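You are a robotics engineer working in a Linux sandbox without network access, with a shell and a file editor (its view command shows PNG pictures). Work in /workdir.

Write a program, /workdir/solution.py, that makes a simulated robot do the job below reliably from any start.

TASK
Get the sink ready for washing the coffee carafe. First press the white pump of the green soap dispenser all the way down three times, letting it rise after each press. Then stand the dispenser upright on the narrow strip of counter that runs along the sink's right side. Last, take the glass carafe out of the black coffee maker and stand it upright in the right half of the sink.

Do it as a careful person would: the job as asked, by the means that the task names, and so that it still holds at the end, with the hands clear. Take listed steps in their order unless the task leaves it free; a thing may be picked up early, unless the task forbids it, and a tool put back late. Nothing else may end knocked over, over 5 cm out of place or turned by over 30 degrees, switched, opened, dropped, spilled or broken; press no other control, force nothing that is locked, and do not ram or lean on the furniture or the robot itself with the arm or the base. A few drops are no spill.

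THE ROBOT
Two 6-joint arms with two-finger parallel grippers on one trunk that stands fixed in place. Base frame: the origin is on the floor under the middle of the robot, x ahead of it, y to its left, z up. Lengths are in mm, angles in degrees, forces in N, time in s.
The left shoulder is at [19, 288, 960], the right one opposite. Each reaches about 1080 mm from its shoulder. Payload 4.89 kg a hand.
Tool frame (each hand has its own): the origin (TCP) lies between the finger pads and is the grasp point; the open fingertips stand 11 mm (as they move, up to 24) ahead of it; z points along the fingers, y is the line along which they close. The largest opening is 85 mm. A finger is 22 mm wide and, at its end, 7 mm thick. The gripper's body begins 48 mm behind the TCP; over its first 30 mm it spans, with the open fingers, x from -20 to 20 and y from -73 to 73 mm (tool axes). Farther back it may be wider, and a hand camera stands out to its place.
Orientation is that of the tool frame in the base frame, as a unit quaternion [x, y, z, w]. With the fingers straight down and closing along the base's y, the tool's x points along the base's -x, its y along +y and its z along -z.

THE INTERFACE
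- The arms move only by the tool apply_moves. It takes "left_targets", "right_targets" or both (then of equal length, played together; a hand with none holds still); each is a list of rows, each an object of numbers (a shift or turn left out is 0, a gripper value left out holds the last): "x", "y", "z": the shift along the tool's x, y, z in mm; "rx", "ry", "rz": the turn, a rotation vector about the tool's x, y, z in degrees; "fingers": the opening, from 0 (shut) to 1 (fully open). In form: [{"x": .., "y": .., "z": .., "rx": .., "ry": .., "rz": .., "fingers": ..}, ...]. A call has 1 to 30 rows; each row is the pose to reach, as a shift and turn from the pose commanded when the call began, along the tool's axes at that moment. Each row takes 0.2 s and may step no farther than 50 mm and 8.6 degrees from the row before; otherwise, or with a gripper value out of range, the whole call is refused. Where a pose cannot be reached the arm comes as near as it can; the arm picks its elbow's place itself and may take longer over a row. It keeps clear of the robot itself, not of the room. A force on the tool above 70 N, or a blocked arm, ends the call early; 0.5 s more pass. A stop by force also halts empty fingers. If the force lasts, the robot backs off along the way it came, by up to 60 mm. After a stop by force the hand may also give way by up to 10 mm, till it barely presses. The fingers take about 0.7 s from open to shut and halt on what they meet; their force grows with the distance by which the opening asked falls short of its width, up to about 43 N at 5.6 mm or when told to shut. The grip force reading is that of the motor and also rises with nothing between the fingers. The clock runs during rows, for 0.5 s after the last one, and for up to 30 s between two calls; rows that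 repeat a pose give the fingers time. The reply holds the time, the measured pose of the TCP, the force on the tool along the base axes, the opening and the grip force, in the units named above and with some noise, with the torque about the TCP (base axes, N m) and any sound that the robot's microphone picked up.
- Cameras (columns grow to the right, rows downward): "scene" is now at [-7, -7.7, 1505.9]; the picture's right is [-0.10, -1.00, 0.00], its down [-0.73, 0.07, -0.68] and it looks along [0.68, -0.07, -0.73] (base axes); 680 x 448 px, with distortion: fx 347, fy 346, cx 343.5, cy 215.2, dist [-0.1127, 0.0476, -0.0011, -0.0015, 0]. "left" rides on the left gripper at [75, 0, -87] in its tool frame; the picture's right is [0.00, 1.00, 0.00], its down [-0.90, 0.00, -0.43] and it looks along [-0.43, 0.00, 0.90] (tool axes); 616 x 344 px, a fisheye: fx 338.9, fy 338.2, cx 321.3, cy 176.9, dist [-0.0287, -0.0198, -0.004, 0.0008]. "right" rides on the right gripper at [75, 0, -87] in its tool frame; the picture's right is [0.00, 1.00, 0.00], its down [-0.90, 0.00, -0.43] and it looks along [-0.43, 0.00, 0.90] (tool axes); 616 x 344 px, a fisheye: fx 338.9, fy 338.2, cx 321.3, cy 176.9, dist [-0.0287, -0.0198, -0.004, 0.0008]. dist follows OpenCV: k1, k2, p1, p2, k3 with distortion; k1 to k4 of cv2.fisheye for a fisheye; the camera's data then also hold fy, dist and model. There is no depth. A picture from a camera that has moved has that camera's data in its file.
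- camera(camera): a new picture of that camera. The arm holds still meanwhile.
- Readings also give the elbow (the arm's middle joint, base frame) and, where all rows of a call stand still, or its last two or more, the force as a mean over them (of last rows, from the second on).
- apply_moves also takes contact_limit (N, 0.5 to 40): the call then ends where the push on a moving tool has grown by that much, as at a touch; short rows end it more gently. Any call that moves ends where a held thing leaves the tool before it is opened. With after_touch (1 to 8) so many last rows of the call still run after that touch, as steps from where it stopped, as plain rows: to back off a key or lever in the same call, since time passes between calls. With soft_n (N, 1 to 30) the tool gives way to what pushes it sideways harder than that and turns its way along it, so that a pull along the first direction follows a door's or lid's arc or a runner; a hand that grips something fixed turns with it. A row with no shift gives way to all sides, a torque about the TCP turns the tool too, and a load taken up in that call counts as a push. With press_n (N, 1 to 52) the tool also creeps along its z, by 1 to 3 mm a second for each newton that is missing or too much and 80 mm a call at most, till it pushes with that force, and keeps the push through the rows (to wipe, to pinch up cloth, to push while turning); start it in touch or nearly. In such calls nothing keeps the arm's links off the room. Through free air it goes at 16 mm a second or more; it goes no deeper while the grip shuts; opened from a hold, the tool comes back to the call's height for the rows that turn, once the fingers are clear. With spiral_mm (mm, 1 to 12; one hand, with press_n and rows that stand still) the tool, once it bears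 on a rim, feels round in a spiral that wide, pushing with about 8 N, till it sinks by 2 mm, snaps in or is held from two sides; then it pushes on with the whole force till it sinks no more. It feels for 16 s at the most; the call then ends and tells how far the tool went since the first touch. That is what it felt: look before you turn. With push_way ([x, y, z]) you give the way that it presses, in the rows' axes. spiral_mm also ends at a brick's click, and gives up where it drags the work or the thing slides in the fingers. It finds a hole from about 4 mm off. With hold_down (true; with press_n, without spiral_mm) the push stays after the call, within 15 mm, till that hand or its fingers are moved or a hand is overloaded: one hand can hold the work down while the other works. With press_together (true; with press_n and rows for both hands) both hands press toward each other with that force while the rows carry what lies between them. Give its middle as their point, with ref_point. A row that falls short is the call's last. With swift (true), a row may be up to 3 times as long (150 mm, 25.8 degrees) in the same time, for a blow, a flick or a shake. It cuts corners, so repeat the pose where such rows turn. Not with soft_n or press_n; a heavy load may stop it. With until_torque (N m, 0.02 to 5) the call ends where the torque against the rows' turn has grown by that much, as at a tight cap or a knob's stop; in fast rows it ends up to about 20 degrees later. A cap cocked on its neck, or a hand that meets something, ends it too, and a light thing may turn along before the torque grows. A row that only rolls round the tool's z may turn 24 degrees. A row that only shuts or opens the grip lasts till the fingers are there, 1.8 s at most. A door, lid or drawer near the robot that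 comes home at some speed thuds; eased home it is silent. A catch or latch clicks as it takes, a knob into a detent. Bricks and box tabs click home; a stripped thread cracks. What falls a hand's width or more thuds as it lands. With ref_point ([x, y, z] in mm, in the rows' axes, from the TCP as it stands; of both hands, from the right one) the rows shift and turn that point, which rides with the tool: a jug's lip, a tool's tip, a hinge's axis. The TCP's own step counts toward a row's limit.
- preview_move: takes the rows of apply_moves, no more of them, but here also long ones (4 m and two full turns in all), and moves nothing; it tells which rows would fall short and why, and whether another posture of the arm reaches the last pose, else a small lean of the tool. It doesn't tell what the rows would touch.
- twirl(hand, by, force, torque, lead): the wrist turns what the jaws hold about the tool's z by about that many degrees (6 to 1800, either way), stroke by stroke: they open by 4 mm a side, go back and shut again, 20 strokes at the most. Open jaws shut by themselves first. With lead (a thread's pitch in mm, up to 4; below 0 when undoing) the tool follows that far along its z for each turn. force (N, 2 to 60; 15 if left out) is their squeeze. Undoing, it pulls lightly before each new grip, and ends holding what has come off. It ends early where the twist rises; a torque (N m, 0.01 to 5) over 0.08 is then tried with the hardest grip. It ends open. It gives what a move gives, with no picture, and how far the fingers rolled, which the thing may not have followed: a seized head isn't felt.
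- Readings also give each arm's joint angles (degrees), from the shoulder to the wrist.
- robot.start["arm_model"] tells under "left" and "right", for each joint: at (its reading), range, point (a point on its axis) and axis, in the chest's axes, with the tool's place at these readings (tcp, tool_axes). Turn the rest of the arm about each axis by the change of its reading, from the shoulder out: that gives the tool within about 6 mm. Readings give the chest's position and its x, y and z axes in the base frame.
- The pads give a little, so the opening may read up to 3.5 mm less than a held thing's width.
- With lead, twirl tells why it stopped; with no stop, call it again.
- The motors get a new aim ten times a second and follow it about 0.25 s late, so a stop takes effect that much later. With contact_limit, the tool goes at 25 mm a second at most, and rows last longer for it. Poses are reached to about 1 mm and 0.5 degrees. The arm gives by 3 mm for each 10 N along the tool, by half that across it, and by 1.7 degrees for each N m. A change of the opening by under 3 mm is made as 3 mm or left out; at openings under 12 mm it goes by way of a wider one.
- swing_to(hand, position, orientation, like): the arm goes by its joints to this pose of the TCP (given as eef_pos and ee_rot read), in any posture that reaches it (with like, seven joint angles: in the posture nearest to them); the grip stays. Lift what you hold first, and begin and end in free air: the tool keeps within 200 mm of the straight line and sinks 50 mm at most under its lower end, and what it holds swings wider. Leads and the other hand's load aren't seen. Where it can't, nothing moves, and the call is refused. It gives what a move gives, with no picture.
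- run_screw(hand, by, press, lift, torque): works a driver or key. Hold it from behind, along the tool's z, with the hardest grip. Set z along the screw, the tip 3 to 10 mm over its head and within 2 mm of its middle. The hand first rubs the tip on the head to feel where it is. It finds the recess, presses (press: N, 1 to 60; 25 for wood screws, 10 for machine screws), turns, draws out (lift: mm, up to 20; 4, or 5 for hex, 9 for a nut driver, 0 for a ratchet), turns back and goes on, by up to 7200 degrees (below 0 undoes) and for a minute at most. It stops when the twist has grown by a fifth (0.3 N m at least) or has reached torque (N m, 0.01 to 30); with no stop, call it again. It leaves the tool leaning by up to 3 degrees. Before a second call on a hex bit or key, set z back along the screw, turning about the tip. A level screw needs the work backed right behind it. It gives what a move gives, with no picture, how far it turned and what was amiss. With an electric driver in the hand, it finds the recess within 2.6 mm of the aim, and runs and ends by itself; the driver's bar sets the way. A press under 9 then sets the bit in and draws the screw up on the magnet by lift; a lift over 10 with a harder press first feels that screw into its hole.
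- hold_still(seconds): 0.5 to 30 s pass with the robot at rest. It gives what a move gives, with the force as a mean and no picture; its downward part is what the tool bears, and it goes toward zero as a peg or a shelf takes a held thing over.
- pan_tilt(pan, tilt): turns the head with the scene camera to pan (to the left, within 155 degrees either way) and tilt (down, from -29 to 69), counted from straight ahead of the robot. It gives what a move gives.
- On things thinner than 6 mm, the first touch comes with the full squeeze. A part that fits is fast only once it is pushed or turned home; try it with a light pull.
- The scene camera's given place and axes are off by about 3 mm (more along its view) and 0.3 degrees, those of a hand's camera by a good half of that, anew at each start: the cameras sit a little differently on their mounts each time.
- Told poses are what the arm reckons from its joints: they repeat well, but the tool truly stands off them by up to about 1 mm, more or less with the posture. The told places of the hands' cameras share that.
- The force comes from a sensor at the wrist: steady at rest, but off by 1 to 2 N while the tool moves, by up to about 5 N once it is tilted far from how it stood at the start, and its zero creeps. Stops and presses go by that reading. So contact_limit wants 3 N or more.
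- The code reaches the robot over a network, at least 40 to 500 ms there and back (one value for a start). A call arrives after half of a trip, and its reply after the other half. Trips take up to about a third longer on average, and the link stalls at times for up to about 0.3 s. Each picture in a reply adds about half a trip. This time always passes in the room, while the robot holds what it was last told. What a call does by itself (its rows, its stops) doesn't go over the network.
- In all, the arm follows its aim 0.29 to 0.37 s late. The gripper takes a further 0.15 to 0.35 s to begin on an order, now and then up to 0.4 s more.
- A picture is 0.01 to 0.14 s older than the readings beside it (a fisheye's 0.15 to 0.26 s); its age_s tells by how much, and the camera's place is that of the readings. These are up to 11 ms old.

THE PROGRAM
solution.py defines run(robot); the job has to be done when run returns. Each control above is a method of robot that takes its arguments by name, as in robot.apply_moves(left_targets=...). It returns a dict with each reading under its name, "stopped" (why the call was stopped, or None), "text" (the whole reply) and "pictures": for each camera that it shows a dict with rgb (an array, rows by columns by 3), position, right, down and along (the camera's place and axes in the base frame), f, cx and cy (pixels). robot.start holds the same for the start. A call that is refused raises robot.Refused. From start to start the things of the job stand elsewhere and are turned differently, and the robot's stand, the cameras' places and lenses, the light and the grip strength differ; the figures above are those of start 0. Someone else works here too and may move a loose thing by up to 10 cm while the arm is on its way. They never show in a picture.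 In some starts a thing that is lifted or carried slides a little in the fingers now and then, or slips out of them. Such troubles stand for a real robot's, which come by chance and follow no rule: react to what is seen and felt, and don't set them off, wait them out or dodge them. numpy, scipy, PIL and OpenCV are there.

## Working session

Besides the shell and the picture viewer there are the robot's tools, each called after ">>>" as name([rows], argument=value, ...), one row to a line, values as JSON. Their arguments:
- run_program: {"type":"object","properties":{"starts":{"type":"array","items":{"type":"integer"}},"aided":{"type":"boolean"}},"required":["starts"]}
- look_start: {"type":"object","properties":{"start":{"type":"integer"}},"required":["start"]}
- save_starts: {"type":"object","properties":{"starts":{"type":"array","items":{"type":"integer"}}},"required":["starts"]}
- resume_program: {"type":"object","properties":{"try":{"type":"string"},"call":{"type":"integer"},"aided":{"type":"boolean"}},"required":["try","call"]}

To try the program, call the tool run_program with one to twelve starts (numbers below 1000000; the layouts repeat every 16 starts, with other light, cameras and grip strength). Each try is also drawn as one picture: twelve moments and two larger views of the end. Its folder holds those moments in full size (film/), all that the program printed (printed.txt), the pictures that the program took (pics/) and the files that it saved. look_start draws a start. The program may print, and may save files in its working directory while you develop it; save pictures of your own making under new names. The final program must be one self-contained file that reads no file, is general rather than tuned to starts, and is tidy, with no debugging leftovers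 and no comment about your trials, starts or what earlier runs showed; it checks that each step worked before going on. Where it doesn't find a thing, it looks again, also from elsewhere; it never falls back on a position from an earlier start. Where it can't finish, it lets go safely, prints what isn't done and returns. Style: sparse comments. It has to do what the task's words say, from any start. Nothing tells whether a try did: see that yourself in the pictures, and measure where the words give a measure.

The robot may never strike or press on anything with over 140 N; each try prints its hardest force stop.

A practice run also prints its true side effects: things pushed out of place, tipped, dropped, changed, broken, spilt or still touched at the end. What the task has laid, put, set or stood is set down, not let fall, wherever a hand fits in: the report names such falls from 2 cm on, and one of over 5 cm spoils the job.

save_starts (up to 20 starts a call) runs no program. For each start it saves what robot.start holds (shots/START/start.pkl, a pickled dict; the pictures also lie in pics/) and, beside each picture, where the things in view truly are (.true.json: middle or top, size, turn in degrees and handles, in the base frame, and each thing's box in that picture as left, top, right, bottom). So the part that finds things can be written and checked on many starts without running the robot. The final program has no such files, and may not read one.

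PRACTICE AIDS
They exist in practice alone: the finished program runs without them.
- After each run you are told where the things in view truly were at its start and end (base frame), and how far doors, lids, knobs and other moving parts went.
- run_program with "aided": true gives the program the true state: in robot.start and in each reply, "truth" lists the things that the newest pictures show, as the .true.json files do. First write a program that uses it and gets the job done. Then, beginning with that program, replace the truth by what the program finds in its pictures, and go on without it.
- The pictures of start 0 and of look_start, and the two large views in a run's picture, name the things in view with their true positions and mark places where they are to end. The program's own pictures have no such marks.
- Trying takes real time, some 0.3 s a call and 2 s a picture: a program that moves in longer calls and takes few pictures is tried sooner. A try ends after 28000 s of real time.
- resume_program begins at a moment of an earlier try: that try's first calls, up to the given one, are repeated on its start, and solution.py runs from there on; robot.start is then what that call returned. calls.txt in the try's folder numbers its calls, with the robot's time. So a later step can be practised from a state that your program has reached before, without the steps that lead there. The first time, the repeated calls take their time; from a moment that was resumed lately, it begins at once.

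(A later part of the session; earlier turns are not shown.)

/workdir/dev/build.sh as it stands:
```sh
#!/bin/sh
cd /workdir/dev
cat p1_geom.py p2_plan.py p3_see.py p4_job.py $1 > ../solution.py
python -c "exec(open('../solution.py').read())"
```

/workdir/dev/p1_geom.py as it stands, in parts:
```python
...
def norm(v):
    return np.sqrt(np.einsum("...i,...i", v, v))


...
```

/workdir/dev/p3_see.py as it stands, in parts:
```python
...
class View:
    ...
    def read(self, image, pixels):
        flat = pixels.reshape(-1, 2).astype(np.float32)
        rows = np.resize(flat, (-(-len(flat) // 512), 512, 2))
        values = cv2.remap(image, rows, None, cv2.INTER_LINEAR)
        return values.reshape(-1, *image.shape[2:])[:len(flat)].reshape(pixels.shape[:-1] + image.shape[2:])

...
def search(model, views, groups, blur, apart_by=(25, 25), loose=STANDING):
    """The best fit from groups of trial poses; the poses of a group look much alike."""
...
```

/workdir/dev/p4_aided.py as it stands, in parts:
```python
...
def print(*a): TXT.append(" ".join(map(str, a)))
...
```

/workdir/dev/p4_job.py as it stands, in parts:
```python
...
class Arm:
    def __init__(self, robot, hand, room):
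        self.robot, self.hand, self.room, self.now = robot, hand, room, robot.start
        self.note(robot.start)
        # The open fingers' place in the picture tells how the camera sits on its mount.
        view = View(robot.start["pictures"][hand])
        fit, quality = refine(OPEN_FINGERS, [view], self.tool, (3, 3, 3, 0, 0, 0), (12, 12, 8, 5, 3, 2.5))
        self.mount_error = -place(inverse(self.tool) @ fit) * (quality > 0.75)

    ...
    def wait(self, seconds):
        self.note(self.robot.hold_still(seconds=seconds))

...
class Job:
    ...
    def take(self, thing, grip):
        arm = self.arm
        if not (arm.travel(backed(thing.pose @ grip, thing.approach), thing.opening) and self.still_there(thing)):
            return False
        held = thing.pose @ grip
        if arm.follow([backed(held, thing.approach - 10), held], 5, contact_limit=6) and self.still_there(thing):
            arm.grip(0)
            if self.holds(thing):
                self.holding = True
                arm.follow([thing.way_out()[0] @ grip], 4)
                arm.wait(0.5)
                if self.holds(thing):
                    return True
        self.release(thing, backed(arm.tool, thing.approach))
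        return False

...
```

```bash
cd /workdir/dev; python brief.py 9; cat brief.py; cat dev.py; cat ../runs/009_start15/log.txt | cut -c1-230
```

```text
== 009_start10 kitchen/machine ['0.58', '0.82', '0.85'] find [0.98, 0.89, 1.0, 0.65, 0.8, 0.71] again min 0.61 tilt 1
    plan lean 5 at [ 0.2 -0. 139.6] goal [110. -3. 910.] yaw 160.0 merit 61.0 57.0 way gap 26 slack 45 (0.8s)
    plan lean 50 at [92.8 -0. 75.2] goal [ 80. 224. 760.] yaw 130.0 merit 25.0 33.0 way gap 4 slack 10 (1.3s)
== 009_start12 kitchen/machine ['0.83', '0.67', '0.68'] find [0.96, 0.85, 0.77, 0.7, 0.68, 0.74] again min 0.72 tilt 1
  ! route None (1.5s)
  ! route None (1.5s)
    plan lean 35 at [ -3.8 -1.4 140.9] goal [ 70. -3. 910.] yaw -40.0 merit 23.0 39.0 way gap 26 slack 16 (3.7s)
    plan lean 40 at [92.2 -0. 75.8] goal [120. 205. 760.] yaw 160.0 merit 22.0 17.0 way gap 19 slack 12 (0.8s)
== 009_start15 kitchen/machine ['0.73', '0.78', '0.70'] find [0.88, 0.81, 0.86, 0.69, 0.77, 0.95] again min 0.66 tilt 3
    plan lean 35 at [ -4. 0. 140.9] goal [ 70. -3. 910.] yaw -20.0 merit 26.0 34.0 way gap 26 slack 22 (0.7s)
    plan lean 45 at [92.5 -0. 75.5] goal [100. 224. 760.] yaw 150.0 merit 24.0 10.0 way gap 16 slack 18 (0.9s)
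== 009_start30 kitchen/machine ['0.78', '0.74', '0.69'] find [1.0, 0.9, 0.85, 0.7, 0.72, 0.84] again min 0.57 tilt 17
    plan lean 35 at [ 3.9 0.7 140.9] goal [110. -3. 910.] yaw -170.0 merit 44.0 55.0 way gap 26 slack 28 (0.7s)
    plan lean 35 at [91.9 -0. 76.1] goal [120. 205. 760.] yaw 160.0 merit 16.0 21.0 way gap 21 slack 17 (1.0s)
== 009_start6 kitchen/machine ['0.83', '0.66', '0.66'] find [0.99, 0.94, 0.91, 0.7, 0.86, 0.95] again min 0.63 tilt 5
    plan lean 5 at [ 0.2 -0. 139.6] goal [110. -3. 910.] yaw 120.0 merit 74.0 65.0 way gap 26 slack 55 (0.8s)
    plan lean 45 at [92.5 -0. 75.5] goal [ 60. 224. 760.] yaw 120.0 merit 31.0 35.0 way gap 14 slack 10 (1.6s)
== 009_start8 kitchen/machine ['0.70', '0.91', '0.90'] find [0.96, 0.73, 0.94, 0.7, 0.89, 0.81] again min 0.71 tilt 0
    plan lean 5 at [ 0.2 -0. 139.6] goal [110. -3. 910.] yaw 100.0 merit 37.0 55.0 way gap 26 slack 63 (0.8s)
    plan lean 50 at [92.8 -0. 75.2] goal [ 80. 224. 760.] yaw 130.0 merit 30.0 36.0 way gap 12 slack 8 (1.3s)
== 009_start9 kitchen/machine ['0.82', '0.82', '0.82'] find [0.9, 0.91, 0.7, 0.6, 0.87, 0.69] again min 0.58 tilt 1
    plan lean 5 at [ 0.2 -0. 139.6] goal [110. -3. 910.] yaw 130.0 merit 59.0 61.0 way gap 26 slack 49 (0.8s)
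    plan lean 50 at [92.8 -0. 75.2] goal [ 80. 224. 760.] yaw 130.0 merit 32.0 33.0 way gap 17 slack 7 (1.4s)
import sys,glob,re
for f in sorted(glob.glob(f'/workdir/runs/{int(sys.argv[1]):03d}_*/log.txt')):
    L=open(f).read().split('\n')
    q=[float(m) for l in L for m in re.findall(r'find q ([\d.]+)',l)]
    a=[float(m) for l in L for m in re.findall(r'again q ([\d.]+)',l)]
    tilt=max([int(m) for l in L for m in re.findall(r'tilt (\d+)',l)]+[0])
    print('==',f.split('/')[-2],'kitchen/machine',[l.split()[-1] for l in L if re.match(r'\s+(kitchen|machine) q',l)],'find',q,'again min',min(a,default=None),'tilt',tilt)
    for l in L:
        s=l.strip()
        if s.startswith('plan'): print('   ',re.sub(r'\s+',' ',s)[:130])
        elif ' False' in s or 'route None' in s or 'Traceback' in s or 'Error' in s or ('STOP' in s and 'changed by' not in s) or s.endswith("']") and s.startswith('#'): print('  !',re.sub(r'\s+',' ',s)[:230])
import json,pickle,glob,time,os,sys
exec(''.join(open('/workdir/dev/'+f).read() for f in ('p1_geom.py','p2_plan.py','p3_see.py','p4_job.py')))
from util import truth,start,save,loadpic
from util import grid as sheet
np.set_printoptions(precision=1,suppress=True,linewidth=200)
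def ktrue(s):
    t=truth(s%16)['sink counter']; return upright(*t['top'][:2],0,t['yaw']+90)
def logs(pat):
    for f in sorted(glob.glob(f'/workdir/runs/{pat}/log.pkl')):
        s=int(f.split('_start')[1].split('/')[0])
        for e in pickle.load(open(f,'rb')):
            e['s']=s; e['run']=f.split('/')[-2]; yield e
_M={}
def mount(s,h):
    if (s,h) not in _M:
        st=start(s); T=tool_of(st,h)
        F,q=refine(OPEN_FINGERS,[View(st['pictures'][h])],T,(3,3,3,0,0,0),(12,12,8,5,3,2.5))
        _M[s,h]=-place(inverse(T)@F)
    return _M[s,h]
def hview(e):
    v=View(e['pic'],e['shift'] if 'shift' in e else e['tool'][:3,:3]@mount(e['s'],e['hand']))
    if e.get('tool') is not None: v.hide_fingers(e['tool'],e['opening'])
    return v
def tpose(e,name):
    for t in e['truth'] or []:
        if t['name']==name:
            if name=='soap dispenser': return upright(*t['centre'][:2],t['foot_top_z'][0],t['yaw']+180),t['tilt']
            return upright(*t['centre'][:2],t['foot_top_z'][0],t['yaw'])@pose((-20.5,0,0)),t['tilt']
    return None,None
def draw(model,view,T,k=2,crop=None,flip=True):
    im=cv2.resize((255*(view.picture['rgb']/255.)**0.7).astype(np.uint8),None,fx=k,fy=k,interpolation=cv2.INTER_CUBIC)
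    h=cv2.resize(view.hidden,None,fx=k,fy=k,interpolation=0)>0; im[h,2]=im[h,2]//2+100
    P,n,off,st=matches(view,model.outline(T,view),T,2.5)
    uv=view.project(carry(T,P))
    for p,o,s in zip(uv,off,st):
        cv2.circle(im,tuple(int(round(x)) for x in (p+.5)*k-.5),1,(0,255,255) if s>.5 and abs(o)<1.5 else (255,0,0),-1)
    if crop and len(uv):
        c=((uv.min(0)+uv.max(0))/2*k).astype(int); x=np.clip(c[0]-crop[0]//2,0,im.shape[1]-crop[0]); y=np.clip(c[1]-crop[1]//2,0,im.shape[0]-crop[1])
        x,y=max(x,0),max(y,0); im=im[y:y+crop[1],x:x+crop[0]]
    return (im[::-1,::-1] if flip and view.picture['model']=='fisheye' else im).copy()
def tool_of(st,h): return pose(st[h+'_eef_pos'],Rotation.from_quat(st[h+'_ee_rot']).as_rotvec(degrees=True))
def startviews(s):
    st=start(s); vs={k:View(p,tool_of(st,k)[:3,:3]@mount(s,k) if k in SIDE else 0) for k,p in st['pictures'].items()}
    for h in SIDE:
        vs['scene'].hide_balls(arm_balls(h,tool_of(st,h),85)); vs[h].hide_fingers(tool_of(st,h),85)
    return vs
      picture 0
      picture 1
      kitchen q 0.73
      machine q 0.78
 route 4 (0.4s)
        #1 t 7.9 r n15 cl - at [ 198.9 -499.6 1432.2] F [-0.4 -0.2 -0.2] o 85.1   
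        #2 t 11.4 r n14 cl - at [ 198.3 -622.2 1176. ] F [-0.2 -0.3 -0.1] o 85.1   
      machine q 0.70
  find q 0.88 (0.9s)
 glimpse dispenser True [930.3  91.2 760. ] -87 K [-38.6 307.3 760. ] yaw -42.5 [[931.0, 93.0, 828.0] yaw 97.0 tilt 0 [760.0, 897.0]] (0.9s)
survey K [ 740.2 -153.3    0. ] -45.0 M [ 219.1 -280.7  910. ] yaw 119.1 mount [ 0.9 -1.2  1.1] (6.3s)
  route 1 (0.0s)
        #4 t 17.2 l n15 cl - at [ 806.4   91.1 1025.4] F [-0.5  0.9  0.7] o 85.1   
      picture 2
  find q 0.81 (0.5s)
 locate dispenser None [931.8  91.7 760. ] -81 K [-39.3 309.8 760. ] yaw -36.0 [[931.0, 93.0, 828.0] yaw 97.0 tilt 0 [760.0, 897.0]] (0.5s)
 route 1 (0.0s)
        #6 t 20.6 l n10 cl - at [ 916.4   90.6 1013.1] F [-0.1  0.9  0.6] o 0.0   
      picture 3
      again q 0.81 shift [-0.3  0.8  0. ]
 still_there dispenser True [931.5  92.5 760. ] -83 K [-40.1 310.2 760. ] yaw -38.1 [[931.0, 93.0, 828.0] yaw 97.0 tilt 0 [760.0, 897.0]] (0.2s)
        #8 t 24.1 l n13 cl 5 at [933.8  93.5 967. ] F [0.  0.  0.9] o 0.0 -0.0]  
      picture 4
      again q 0.76 shift [-0.   0.4  0. ]
  still_there dispenser True [931.5  92.9 760. ] -83 K [-40.4 310.4 760. ] yaw -38.1 [[931.0, 93.0, 828.0] yaw 97.0 tilt 0 [760.0, 897.0]] (0.1s)
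        #10 t 26.8 l n9 cl 20.0 at [934.1  92.3 943.2] F [0.  0.9 8.7] o 0.0 7.7]  
        #11 t 28.3 l n4 cl - at [934.1  92.4 941.9] F [-0.2  0.3 10.4] o 0.0 9.1]  
        #12 t 29.7 l n4 cl - at [934.1  92.3 940.2] F [-1.   0.  12.8] o 0.0 10.6]  
        #13 t 31.2 l n4 cl - at [933.9  92.3 938.4] F [-1.5  1.  14.2] o 0.0 12.3]  
        #14 t 32.7 l n4 cl - at [934.1  92.1 937.5] F [-0.7  0.9 18.5] o 0.0 13.0]  
        #15 t 34.2 l n4 cl - at [933.8  92.2 937.5] F [ 0.8  0.6 23.2] o 0.0 13.0]  
        #16 t 36.5 l n8 cl - at [933.8  92.4 961.3] F [0.2 1.2 0.7] o 0.0 -0.0]  
        #17 t 39.0 l n0 cl - at [933.8  92.4 961.4] F [0.1 0.8 0.7] o 0.0 -0.0]  
 press True (0.2s)
        #18 t 40.5 l n4 cl 5 at [934.1  93.4 966.7] F [0.1 1.1 0.4] o 0.0 -0.0]  
      picture 5
      again q 0.74 shift [ 0.1 -0.1  0. ]
  still_there dispenser True [931.6  92.8 760. ] -83 K [-40.2 310.4 760. ] yaw -38.2 [[931.0, 93.0, 828.0] yaw 97.0 tilt 0 [760.0, 897.0]] (0.1s)
        #20 t 43.2 l n9 cl 20.0 at [933.8  92.5 943.6] F [-0.6  1.3  8.5] o 0.0 7.2]  
        #21 t 44.7 l n4 cl - at [933.7  92.7 942. ] F [-0.5  1.2 10. ] o 0.0 8.8]  
        #22 t 46.2 l n4 cl - at [933.7  92.5 940.3] F [-0.3  1.2 12.2] o 0.0 10.5]  
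        #23 t 47.7 l n4 cl - at [933.8  92.3 938.3] F [-1.4  1.6 14.8] o 0.0 12.4]  
        #24 t 49.1 l n4 cl - at [933.8  92.5 937.8] F [-1.4  1.2 17.4] o 0.0 13.0]  
        #25 t 50.6 l n4 cl - at [933.8  92.5 937.7] F [-1.7  1.5 21.2] o 0.0 13.0]  
        #26 t 52.9 l n8 cl - at [934.1  92.6 962.1] F [-0.2  0.8 -0.2] o 0.0 -0.0]  
        #27 t 55.5 l n0 cl - at [934.1  92.6 962.1] F [ 0.   0.7 -0.6] o 0.0 -0.0]  
 press True (0.2s)
        #28 t 56.9 l n4 cl 5 at [934.2  93.8 966.4] F [-0.2  0.9  0.5] o 0.0 -0.0]  
      picture 6
      again q 0.70 shift [ 0.4 -0.2  0. ]
  still_there dispenser True [932.   92.6 760. ] -83 K [-39.8 310.6 760. ] yaw -38.3 [[931.0, 93.0, 828.0] yaw 97.0 tilt 0 [760.0, 897.0]] (0.1s)
        #30 t 59.7 l n9 cl 20.0 at [933.7  92.4 943.9] F [-1.   1.4  9.8] o 0.0 7.0]  
        #31 t 61.2 l n4 cl - at [933.9  92.4 941.6] F [ 0.1  0.7 11.5] o 0.0 9.2]  
        #32 t 62.7 l n4 cl - at [933.7  92.2 940.1] F [ 0.2  0.6 13.2] o 0.0 10.7]  
        #33 t 64.2 l n4 cl - at [933.8  92.7 938.2] F [ 0.3  0.9 14.5] o 0.0 12.4]  
        #34 t 65.6 l n4 cl - at [934.   92.3 937.7] F [-0.5  1.3 17.8] o 0.0 13.0]  
        #35 t 67.1 l n4 cl - at [934.1  92.2 937.7] F [-1.1  1.4 21.3] o 0.0 13.0]  
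        #36 t 69.4 l n8 cl - at [934.   92.2 961.6] F [ 0.4  0.1 -0.4] o 0.0 -0.0]  
        #37 t 72.0 l n0 cl - at [934.   92.2 961.6] F [ 0.7  0.1 -0.6] o 0.0 -0.0]  
 press True (0.2s)
        #38 t 74.0 l n7 cl - at [ 917.8   92.5 1008.5] F [1.  1.2 0.5] o 0.0 -0.0]  
pump None (1.3s)
  route 4 (0.6s)
 plan lean 35 at [ -4.    0.  140.9] goal [ 70.  -3. 910.] yaw -20.0 merit 26.0 34.0 way gap 26 slack 22 (0.7s)
  route 1 (0.0s)
        #39 t 80.0 l n23 cl - at [926.1 136.3 959.2] F [0.3 0.6 0.1] o 64.7   
      picture 7
      again q 0.89 shift [-0.2  0.8  0. ]
  still_there dispenser True [931.8  93.4 760. ] -84 K [-40.5 311.  760. ] yaw -39.0 [[932.0, 93.0, 828.0] yaw 97.0 tilt 0 [760.0, 897.0]] (0.1s)
        #41 t 84.4 l n17 cl 6 at [931.5  97.7 900.7] F [ 0.3 -0.2 -0.4] o 64.7   
      picture 8
      again q 0.71 shift [-0.8  0.1  0. ]
  still_there dispenser True [931.   93.5 760. ] -83 K [-41.1 310.5 760. ] yaw -37.8 [[932.0, 93.0, 828.0] yaw 97.0 tilt 0 [760.0, 897.0]] (0.1s)
        #43 t 86.5 l n3 cl - at [931.5  97.8 900.9] F [ 0.1 -0.1 -1. ] o 30.8   
        #44 t 88.7 l n8 cl - at [930.9  97.4 920.6] F [ 0.2  0.1 -3.9] o 30.8 [[931.0, 92.0, 848.0] yaw 99.0 tilt 0 [780.0, 917.0]]  
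        #45 t 89.8 l n0 cl - at [930.9  97.4 920.6] F [ 0.2 -0.1 -3.5] o 30.8 [[931.0, 92.0, 848.0] yaw 99.0 tilt 0 [780.0, 917.0]]  
 take dispenser True [931.   93.5 760. ] -83 K [-41.1 310.5 760. ] yaw -37.8 [[931.0, 92.0, 848.0] yaw 99.0 tilt 0 [780.0, 917.0]] (0.3s)
        #46 t 92.5 l n10 cl 10 at [930.4  96.8 955.3] F [ 0.4 -0.6 -2.4] o 30.8 [[931.0, 92.0, 883.0] yaw 99.0 tilt 0 [814.0, 952.0]]  
 convey True (0.0s)
        #47 t 96.0 l n14 cl - at [ 837.8  -18.7 1104.4] F [ 0.4 -0.2 -2.8] o 30.8 [[840.0, -23.0, 1031.0] yaw 125.0 tilt 1 [962.0, 1100.0]]  
        #48 t 99.3 l n13 cl - at [ 784.7 -202.3 1105.9] F [ 1.2  0.2 -3. ] o 30.8 [[787.0, -207.0, 1033.0] yaw 119.0 tilt 1 [964.0, 1102.0]]  
 convey True (0.0s)
        #49 t 103.1 l n16 cl 4 at [ 785.2 -203.  1066.1] F [ 0.6 -0.7 -3.1] o 30.8 [[788.0, -208.0, 993.0] yaw 119.0 tilt 0 [924.0, 1061.0]]  
        #50 t 105.4 l n15 cl 4 at [ 785.6 -202.6 1051.9] F [ 1.4  0.  -1.9] o 30.8 [[788.0, -208.0, 979.0] yaw 119.0 tilt 1 [910.0, 1048.0]] STOP stopped in row 8 (left hand): the force on the tool changed by as much as was asked;
 set_down dispenser None [931.   93.5 760. ] -83 K [-41.1 310.5 760. ] yaw -37.8 [[788.0, -208.0, 979.0] yaw 119.0 tilt 1 [910.0, 1048.0]] (0.0s)
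        #51 t 107.5 l n3 cl - at [ 785.5 -202.6 1051.9] F [ 1.2 -0.2  0.1] o 64.4 [[787.0, -207.0, 978.0] yaw 119.0 tilt 0 [910.0, 1047.0]]  
        #52 t 111.5 l n17 cl 10 at [ 769.1 -165.7 1109.1] F [-0.4 -0.4  0.2] o 64.4   
 release dispenser None [ 787.2 -206.4  910. ] -65 K [ 70.  -3. 910.] yaw -20.0 [[787.0, -207.0, 978.0] yaw 119.0 tilt 0 [910.0, 1047.0]] (0.0s)
  route 1 (0.0s)
        #53 t 115.0 l n14 cl - at [ 691.7 -165.8 1133.8] F [0.4 0.4 0.2] o 85.1   
        #54 t 118.5 l n14 cl - at [ 636.1 -166.2 1150.3] F [1.5 0.8 0.2] o 85.1   
      picture 9
  find q 0.86 (0.7s)
 locate dispenser None [ 787.3 -208.9  910. ] -61 K [ 72.   -5.1 910. ] yaw -16.1 [[787.0, -207.0, 978.0] yaw 119.0 tilt 0 [910.0, 1047.0]] (0.7s)
shift dispenser None [ 787.3 -208.9  910. ] -61 K [ 72.   -5.1 910. ] yaw -16.1 [[787.0, -207.0, 978.0] yaw 119.0 tilt 0 [910.0, 1047.0]] (1.7s)
  route 1 (0.0s)
        #56 t 123.0 l n15 cl - at [ 605.4 -344.6 1112.8] F [ 0.6  0.3 -0.6] o 85.1   
      picture 10
  find q 0.69 (0.6s)
 locate carafe None [ 695.1 -506.   942. ] 137 K [ 218.1 -279.7  942. ] yaw -177.6 [[681.0, -489.0, 997.0] yaw 138.0 tilt 0 [942.0, 1053.0]] (0.7s)
  route 4 (0.7s)
 plan lean 45 at [92.5 -0.  75.5] goal [100. 224. 760.] yaw 150.0 merit 24.0 10.0 way gap 16 slack 18 (0.9s)
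  route 1 (0.0s)
        #58 t 127.4 l n10 cl - at [ 596.3 -414.  1060.2] F [ 0.7 -0.2  0.4] o 45.1   
      picture 11
      again q 0.66 shift [0.5 0.9 0. ]
  still_there carafe True [ 695.5 -505.1  942. ] 138 K [ 217.8 -278.8  942. ] yaw -177.2 [[681.0, -489.0, 997.0] yaw 138.0 tilt 0 [942.0, 1053.0]] (0.2s)
        #60 t 131.3 l n15 cl 6 at [ 627.2 -442.9 1017. ] F [1.5 0.2 0.8] o 45.1   
      picture 12
      again q 0.77 shift [0.5 0.2 0. ]
  still_there carafe True [ 696. -505.  942.] 138 K [ 218.  -278.3  942. ] yaw -177.2 [[681.0, -489.0, 997.0] yaw 138.0 tilt 0 [942.0, 1053.0]] (0.2s)
        #62 t 133.7 l n3 cl - at [ 627.2 -442.8 1017.2] F [1.7 0.2 0.8] o 13.7   
        #63 t 135.6 l n6 cl - at [ 627.9 -442.2 1027.4] F [ 1.4  0.2 -2.3] o 13.7 [[681.0, -489.0, 1007.0] yaw 139.0 tilt 0 [952.0, 1063.0]]  
        #64 t 136.6 l n0 cl - at [ 627.9 -442.3 1027.2] F [ 1.2  0.2 -2.4] o 13.7 [[681.0, -489.0, 1007.0] yaw 139.0 tilt 0 [951.0, 1063.0]]  
 take carafe True [ 696. -505.  942.] 138 K [ 218.  -278.3  942. ] yaw -177.2 [[681.0, -489.0, 1007.0] yaw 139.0 tilt 0 [951.0, 1063.0]] (0.4s)
        #65 t 140.9 l n18 cl 10 at [ 561.1 -382.2 1028.6] F [2.5 0.3 0.4] o 13.7 [[615.0, -430.0, 997.0] yaw 138.0 tilt 0 [942.0, 1053.0]]  
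        #66 t 145.0 l n17 cl 10 at [ 528.4 -351.7 1052.5] F [ 1.5  0.2 -2.5] o 13.7 [[582.0, -399.0, 1022.0] yaw 138.0 tilt 0 [966.0, 1078.0]]  
 convey True (0.0s)
        #67 t 149.7 l n20 cl - at [ 730.1    2.2 1109.9] F [ 1.5 -0.1 -2.5] o 13.7 [[773.0, -56.0, 1079.0] yaw 126.0 tilt 1 [1023.0, 1136.0]]  
        #68 t 154.4 l n20 cl - at [945.4  21.8 890.1] F [ 0.7  0.6 -2.4] o 13.7 [[964.0, -46.0, 856.0] yaw 105.0 tilt 3 [797.0, 915.0]]  
 convey True (0.0s)
        #69 t 158.3 l n16 cl 4 at [945.7  22.4 851.1] F [0.6 0.3 0.5] o 13.7 [[965.0, -46.0, 817.0] yaw 105.0 tilt 2 [759.0, 876.0]]  
        #70 t 159.7 l n15 cl 4 at [945.7  22.4 846.9] F [ 2.2 -0.8  0.9] o 13.7 [[964.0, -47.0, 815.0] yaw 105.0 tilt 0 [760.0, 871.0]] STOP stopped in row 4 (left hand): the force on the tool changed by as much as was asked; the 
        #71 t 161.1 l n9 cl 7 at [945.3  22.  847. ] F [ 0.9 -0.3  0.8] o 13.7 [[964.0, -47.0, 816.0] yaw 105.0 tilt 0 [760.0, 871.0]] STOP stopped in row 4 (left hand): the force on the tool changed by as much as was asked; the c
 set_down carafe None [ 696. -505.  942.] 138 K [ 218.  -278.3  942. ] yaw -177.2 [[964.0, -47.0, 816.0] yaw 105.0 tilt 0 [760.0, 871.0]] (0.0s)
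        #72 t 163.0 l n3 cl - at [945.   21.6 846.7] F [0.7 0.4 0.5] o 45.1 [[787.0, -207.0, 978.0] yaw 119.0 tilt 0 [910.0, 1047.0]]  
        #73 t 168.7 l n25 cl 10 at [945.4  22.  956.7] F [ 1.3  0.4 -1.4] o 45.1   
 release carafe None [969.4 -67.3 760. ] 105 K [100. 224. 760.] yaw 150.0 [[964.0, -47.0, 815.0] yaw 105.0 tilt 0 [760.0, 871.0]] (0.0s)
  route 1 (0.0s)
        #74 t 171.6 l n11 cl - at [ 876.3   93.9 1026.2] F [0.8 0.1 0. ] o 85.1   
      picture 13
  find q 0.77 (2.7s)
 locate carafe None [968.4 -69.  760. ] 105 K [100.5 222.1 760. ] yaw 150.1 [[964.0, -47.0, 815.0] yaw 105.0 tilt 0 [760.0, 871.0]] (2.8s)
shift carafe None [968.4 -69.  760. ] 105 K [100.5 222.1 760. ] yaw 150.1 [[964.0, -47.0, 815.0] yaw 105.0 tilt 0 [760.0, 871.0]] (4.8s)
  route 1 (0.0s)
        #76 t 177.9 l n14 cl - at [ 710.9  -74.6 1151.5] F [ 0.5  0.8 -0.1] o 85.1   
      picture 14
  find q 0.95 (0.4s)
 locate dispenser None [ 785.5 -209.9  910. ] -61 K [ 71.6  -7.  910. ] yaw -15.8 [[787.0, -207.0, 978.0] yaw 119.0 tilt 0 [910.0, 1047.0]] (0.5s)
shift dispenser None [ 785.5 -209.9  910. ] -61 K [ 71.6  -7.  910. ] yaw -15.8 [[787.0, -207.0, 978.0] yaw 119.0 tilt 0 [910.0, 1047.0]] (0.5s)
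['stopped', 'text', 't', 'left_eef_pos', 'left_ee_rot', 'left_force', 'left_wrist_torque', 'left_opening', 'left_finger_force', 'left_joint angles', 'left_elbow', 'right_eef_pos', 'right_ee_rot', 'right_force', 'right_wrist_torque
```

View /workdir/runs/009_start15/film.png

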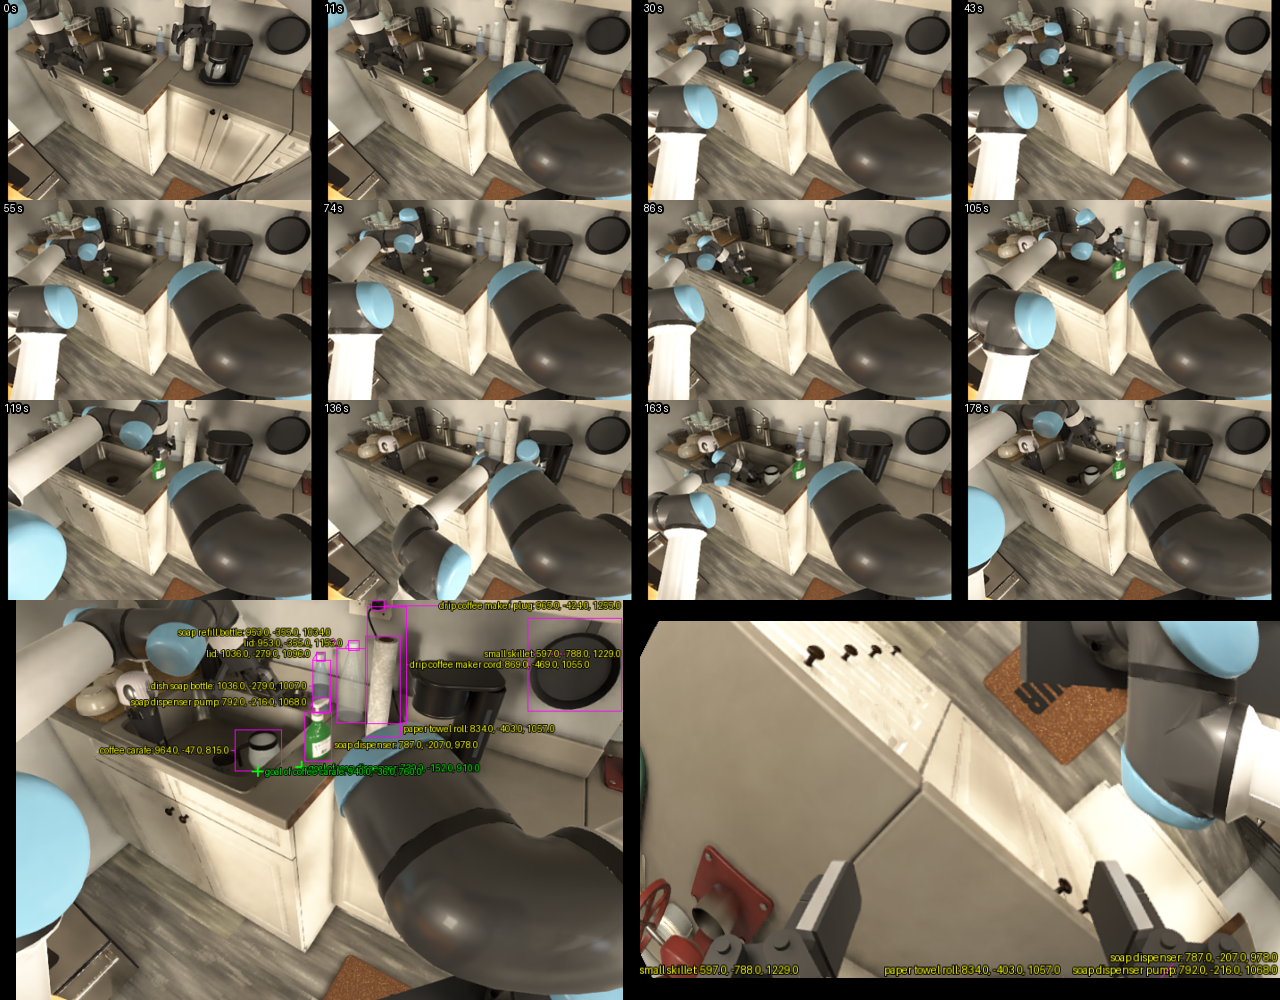

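```bash
cd /workdir/dev; cat > moved.py <<'E'
import sys,glob,re,numpy as np
for f in sorted(glob.glob('/workdir/runs/0*_start*/log.txt')):
    if int(f.split('/')[-2][:3])<int(sys.argv[1]): continue
    L=open(f).read().split('\n'); out=[]
    for name in ('dispenser','carafe'):
        P=[]
        for l in L:
            s=l.strip()
            if s.startswith('take '+name): break
            m=re.search(r'\[\[([-\d.]+), ([-\d.]+), ([-\d.]+)\] yaw',s)
            if m and re.match(r'(glimpse|locate|still_there) '+name,s): P.append([float(x) for x in m.groups()])
        if P: out.append(f"{name} moved {np.linalg.norm(np.array(P)-P[0],axis=1).max():.0f}")
    print(f.split('/')[-2],out)
E
python moved.py 7; sed -n '/take carafe/,$p' ../runs/009_start30/log.txt | cut -c1-260 | head -24; sed -n '/take carafe/,$p' ../runs/009_start10/log.txt | cut -c1-260 | head -14
```

```text
007_start11 ['dispenser moved 0', 'carafe moved 0']
007_start13 ['dispenser moved 1', 'carafe moved 0']
007_start4 ['dispenser moved 0', 'carafe moved 0']
008_start16 ['dispenser moved 1', 'carafe moved 0']
008_start17 ['dispenser moved 1', 'carafe moved 0']
008_start18 ['dispenser moved 1', 'carafe moved 0']
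008_start19 ['dispenser moved 1', 'carafe moved 0']
008_start21 ['dispenser moved 0', 'carafe moved 0']
008_start22 ['dispenser moved 1', 'carafe moved 0']
008_start23 ['dispenser moved 1', 'carafe moved 0']
008_start24 ['dispenser moved 1', 'carafe moved 0']
009_start10 ['dispenser moved 1', 'carafe moved 0']
009_start12 ['dispenser moved 1', 'carafe moved 0']
009_start15 ['dispenser moved 1', 'carafe moved 0']
009_start30 ['dispenser moved 0', 'carafe moved 0']
009_start6 ['dispenser moved 1', 'carafe moved 0']
009_start8 ['dispenser moved 1', 'carafe moved 0']
009_start9 ['dispenser moved 1', 'carafe moved 0']
 take carafe True [ 730.6 -396.5  942. ] 138 K [ 217.4 -278.2  942. ] yaw -177.1 [[716.0, -385.0, 1007.0] yaw 138.0 tilt 0 [951.0, 1063.0]] (0.4s)
        #62 t 142.4 l n18 cl 10 at [ 595.8 -274.8 1028.3] F [-1.8  1.2 -0.1] o 13.9 [[639.0, -314.0, 985.0] yaw 139.0 tilt 17 [909.0, 1061.0]]  
        #63 t 146.7 l n17 cl 10 at [ 562.2 -244.5 1051.9] F [-1.7  1.5 -2.3] o 13.9 [[605.0, -284.0, 1008.0] yaw 138.0 tilt 16 [933.0, 1084.0]]  
 convey True (0.0s)
        #64 t 151.6 l n19 cl - at [ 760.1   77.9 1082.1] F [-2.3  0.2 -1.6] o 13.6 [[791.0, 30.0, 1037.0] yaw 123.0 tilt 14 [964.0, 1109.0]]  
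        #65 t 156.3 l n19 cl - at [964.   96.4 890.7] F [-0.9 -0.9 -1.6] o 13.6 [[987.0, 44.0, 845.0] yaw 115.0 tilt 14 [772.0, 918.0]]  
 convey True (0.0s)
        #66 t 159.8 l n16 cl 4 at [963.5  97.3 864.4] F [-0.7  0.1  0.4] o 13.6 [[987.0, 45.0, 819.0] yaw 115.0 tilt 14 [746.0, 892.0]] STOP stopped in row 14 (left hand): the force on the tool changed by as much as was asked; the commanded pose now l 
        #67 t 161.5 l n18 cl 7 at [963.5  97.1 864.3] F [-1.2  1.6  0.8] o 13.6 [[987.0, 44.0, 819.0] yaw 115.0 tilt 14 [746.0, 892.0]] STOP stopped in row 5 (left hand): the force on the tool changed by as much as was asked; the commanded pose now li 
 set_down carafe None [ 730.6 -396.5  942. ] 138 K [ 217.4 -278.2  942. ] yaw -177.1 [[987.0, 44.0, 819.0] yaw 115.0 tilt 14 [746.0, 892.0]] (0.0s)
        #68 t 163.6 l n3 cl - at [963.5  97.1 864.1] F [-1.5  1.   0.5] o 45.3 [[848.0, -126.0, 978.0] yaw -35.0 tilt 0 [910.0, 1047.0]]  
        #69 t 169.5 l n25 cl 10 at [963.2  96.6 974.3] F [-1.7  0.4 -0.7] o 45.3   
 release carafe None [1003.    14.3  760. ] 115 K [120. 205. 760.] yaw 160.0 [[999.0, 24.0, 815.0] yaw 109.0 tilt 0 [760.0, 871.0]] (0.0s)
  route 1 (0.0s)
        #70 t 173.1 l n13 cl - at [ 872.7   89.7 1054.6] F [ 0.2 -0.3  0.1] o 85.2   
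      picture 13
  find q 0.72 (1.8s)
 locate carafe None [1004.     6.1  760. ] 109 K [126.5 200.  760. ] yaw 153.8 [[999.0, 24.0, 815.0] yaw 109.0 tilt 0 [760.0, 871.0]] (1.9s)
shift carafe None [1004.     6.1  760. ] 109 K [126.5 200.  760. ] yaw 153.8 [[999.0, 24.0, 815.0] yaw 109.0 tilt 0 [760.0, 871.0]] (4.2s)
  route 1 (0.0s)
        #72 t 178.8 l n13 cl - at [ 713.2  -49.3 1151.3] F [-1.1 -0.1  1.2] o 85.2   
      picture 14
  find q 0.84 (0.4s)
 locate dispenser None [ 848.  -125.9  910. ] 144 K [109.4  -3.8 910. ] yaw -170.7 [[848.0, -126.0, 978.0] yaw -35.0 tilt 0 [910.0, 1047.0]] (0.5s)
 take carafe True [797.2 186.2 942. ] -177 K [ 217.3 -277.3  942. ] yaw -177.0 [[778.0, 186.0, 1007.0] yaw -176.0 tilt 0 [951.0, 1062.0]] (0.4s)
        #59 t 133.4 l n18 cl 10 at [ 614.5  176.9 1027.5] F [ 0.   0.7 -5.3] o 13.6 [[688.0, 182.0, 1007.0] yaw -176.0 tilt 0 [952.0, 1063.0]]  
        #60 t 137.6 l n17 cl 10 at [ 569.9  174.7 1051.3] F [ 0.4  1.2 -5.5] o 13.6 [[643.0, 180.0, 1031.0] yaw -176.0 tilt 0 [976.0, 1087.0]]  
 convey True (0.0s)
        #61 t 143.5 l n24 cl - at [ 549.4  628.2 1096.1] F [ 0.2  0.1 -5.5] o 13.6 [[622.0, 639.0, 1075.0] yaw -171.0 tilt 1 [1018.0, 1132.0]]  
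        #62 t 149.1 l n24 cl - at [599.2 759.2 890.4] F [-1.1 -0.8 -5. ] o 13.6 [[648.0, 705.0, 869.0] yaw 132.0 tilt 1 [813.0, 926.0]]  
 convey True (0.0s)
        #63 t 153.1 l n16 cl 4 at [599.1 758.6 850.6] F [-0.7 -1.  -6.1] o 13.6 [[647.0, 704.0, 829.0] yaw 132.0 tilt 1 [772.0, 886.0]]  
        #64 t 155.4 l n15 cl 4 at [599.2 758.4 835.3] F [-1.2 -0.9 -2.5] o 13.6 [[649.0, 704.0, 815.0] yaw 133.0 tilt 0 [760.0, 871.0]] STOP stopped in row 9 (left hand): the force on the tool changed by as much as was asked; the commanded pose now li 
 set_down carafe None [797.2 186.2 942. ] -177 K [ 217.3 -277.3  942. ] yaw -177.0 [[649.0, 704.0, 815.0] yaw 133.0 tilt 0 [760.0, 871.0]] (0.0s)
        #65 t 157.4 l n3 cl - at [599.3 758.4 835.4] F [-0.6 -0.6 -4.2] o 45.2 [[689.0, 460.0, 978.0] yaw -20.0 tilt 0 [910.0, 1047.0]]  
        #66 t 163.2 l n25 cl 10 at [599.  757.7 945.2] F [-1.6 -1.  -3.2] o 45.2   
 release carafe None [658.9 687.2 760. ] 130 K [ 80. 224. 760.] yaw 130.0 [[649.0, 704.0, 815.0] yaw 133.0 tilt 0 [760.0, 871.0]] (0.0s)
  route 1 (0.0s)
```

```bash
cd /workdir/dev; python - <<'E'
s=open('p4_job.py').read()
s=s.replace("                arm.wait(0.5)\n","")
s=s.replace("self.robot, self.hand, self.room, self.now = robot, hand, room, robot.start","self.robot, self.hand, self.room = robot, hand, room")
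open('p4_job.py','w').write(s)
E
./build.sh p5_debug.py; python -c "import ast;ast.parse(open('../solution.py').read())"
```

```text
(no output)
```

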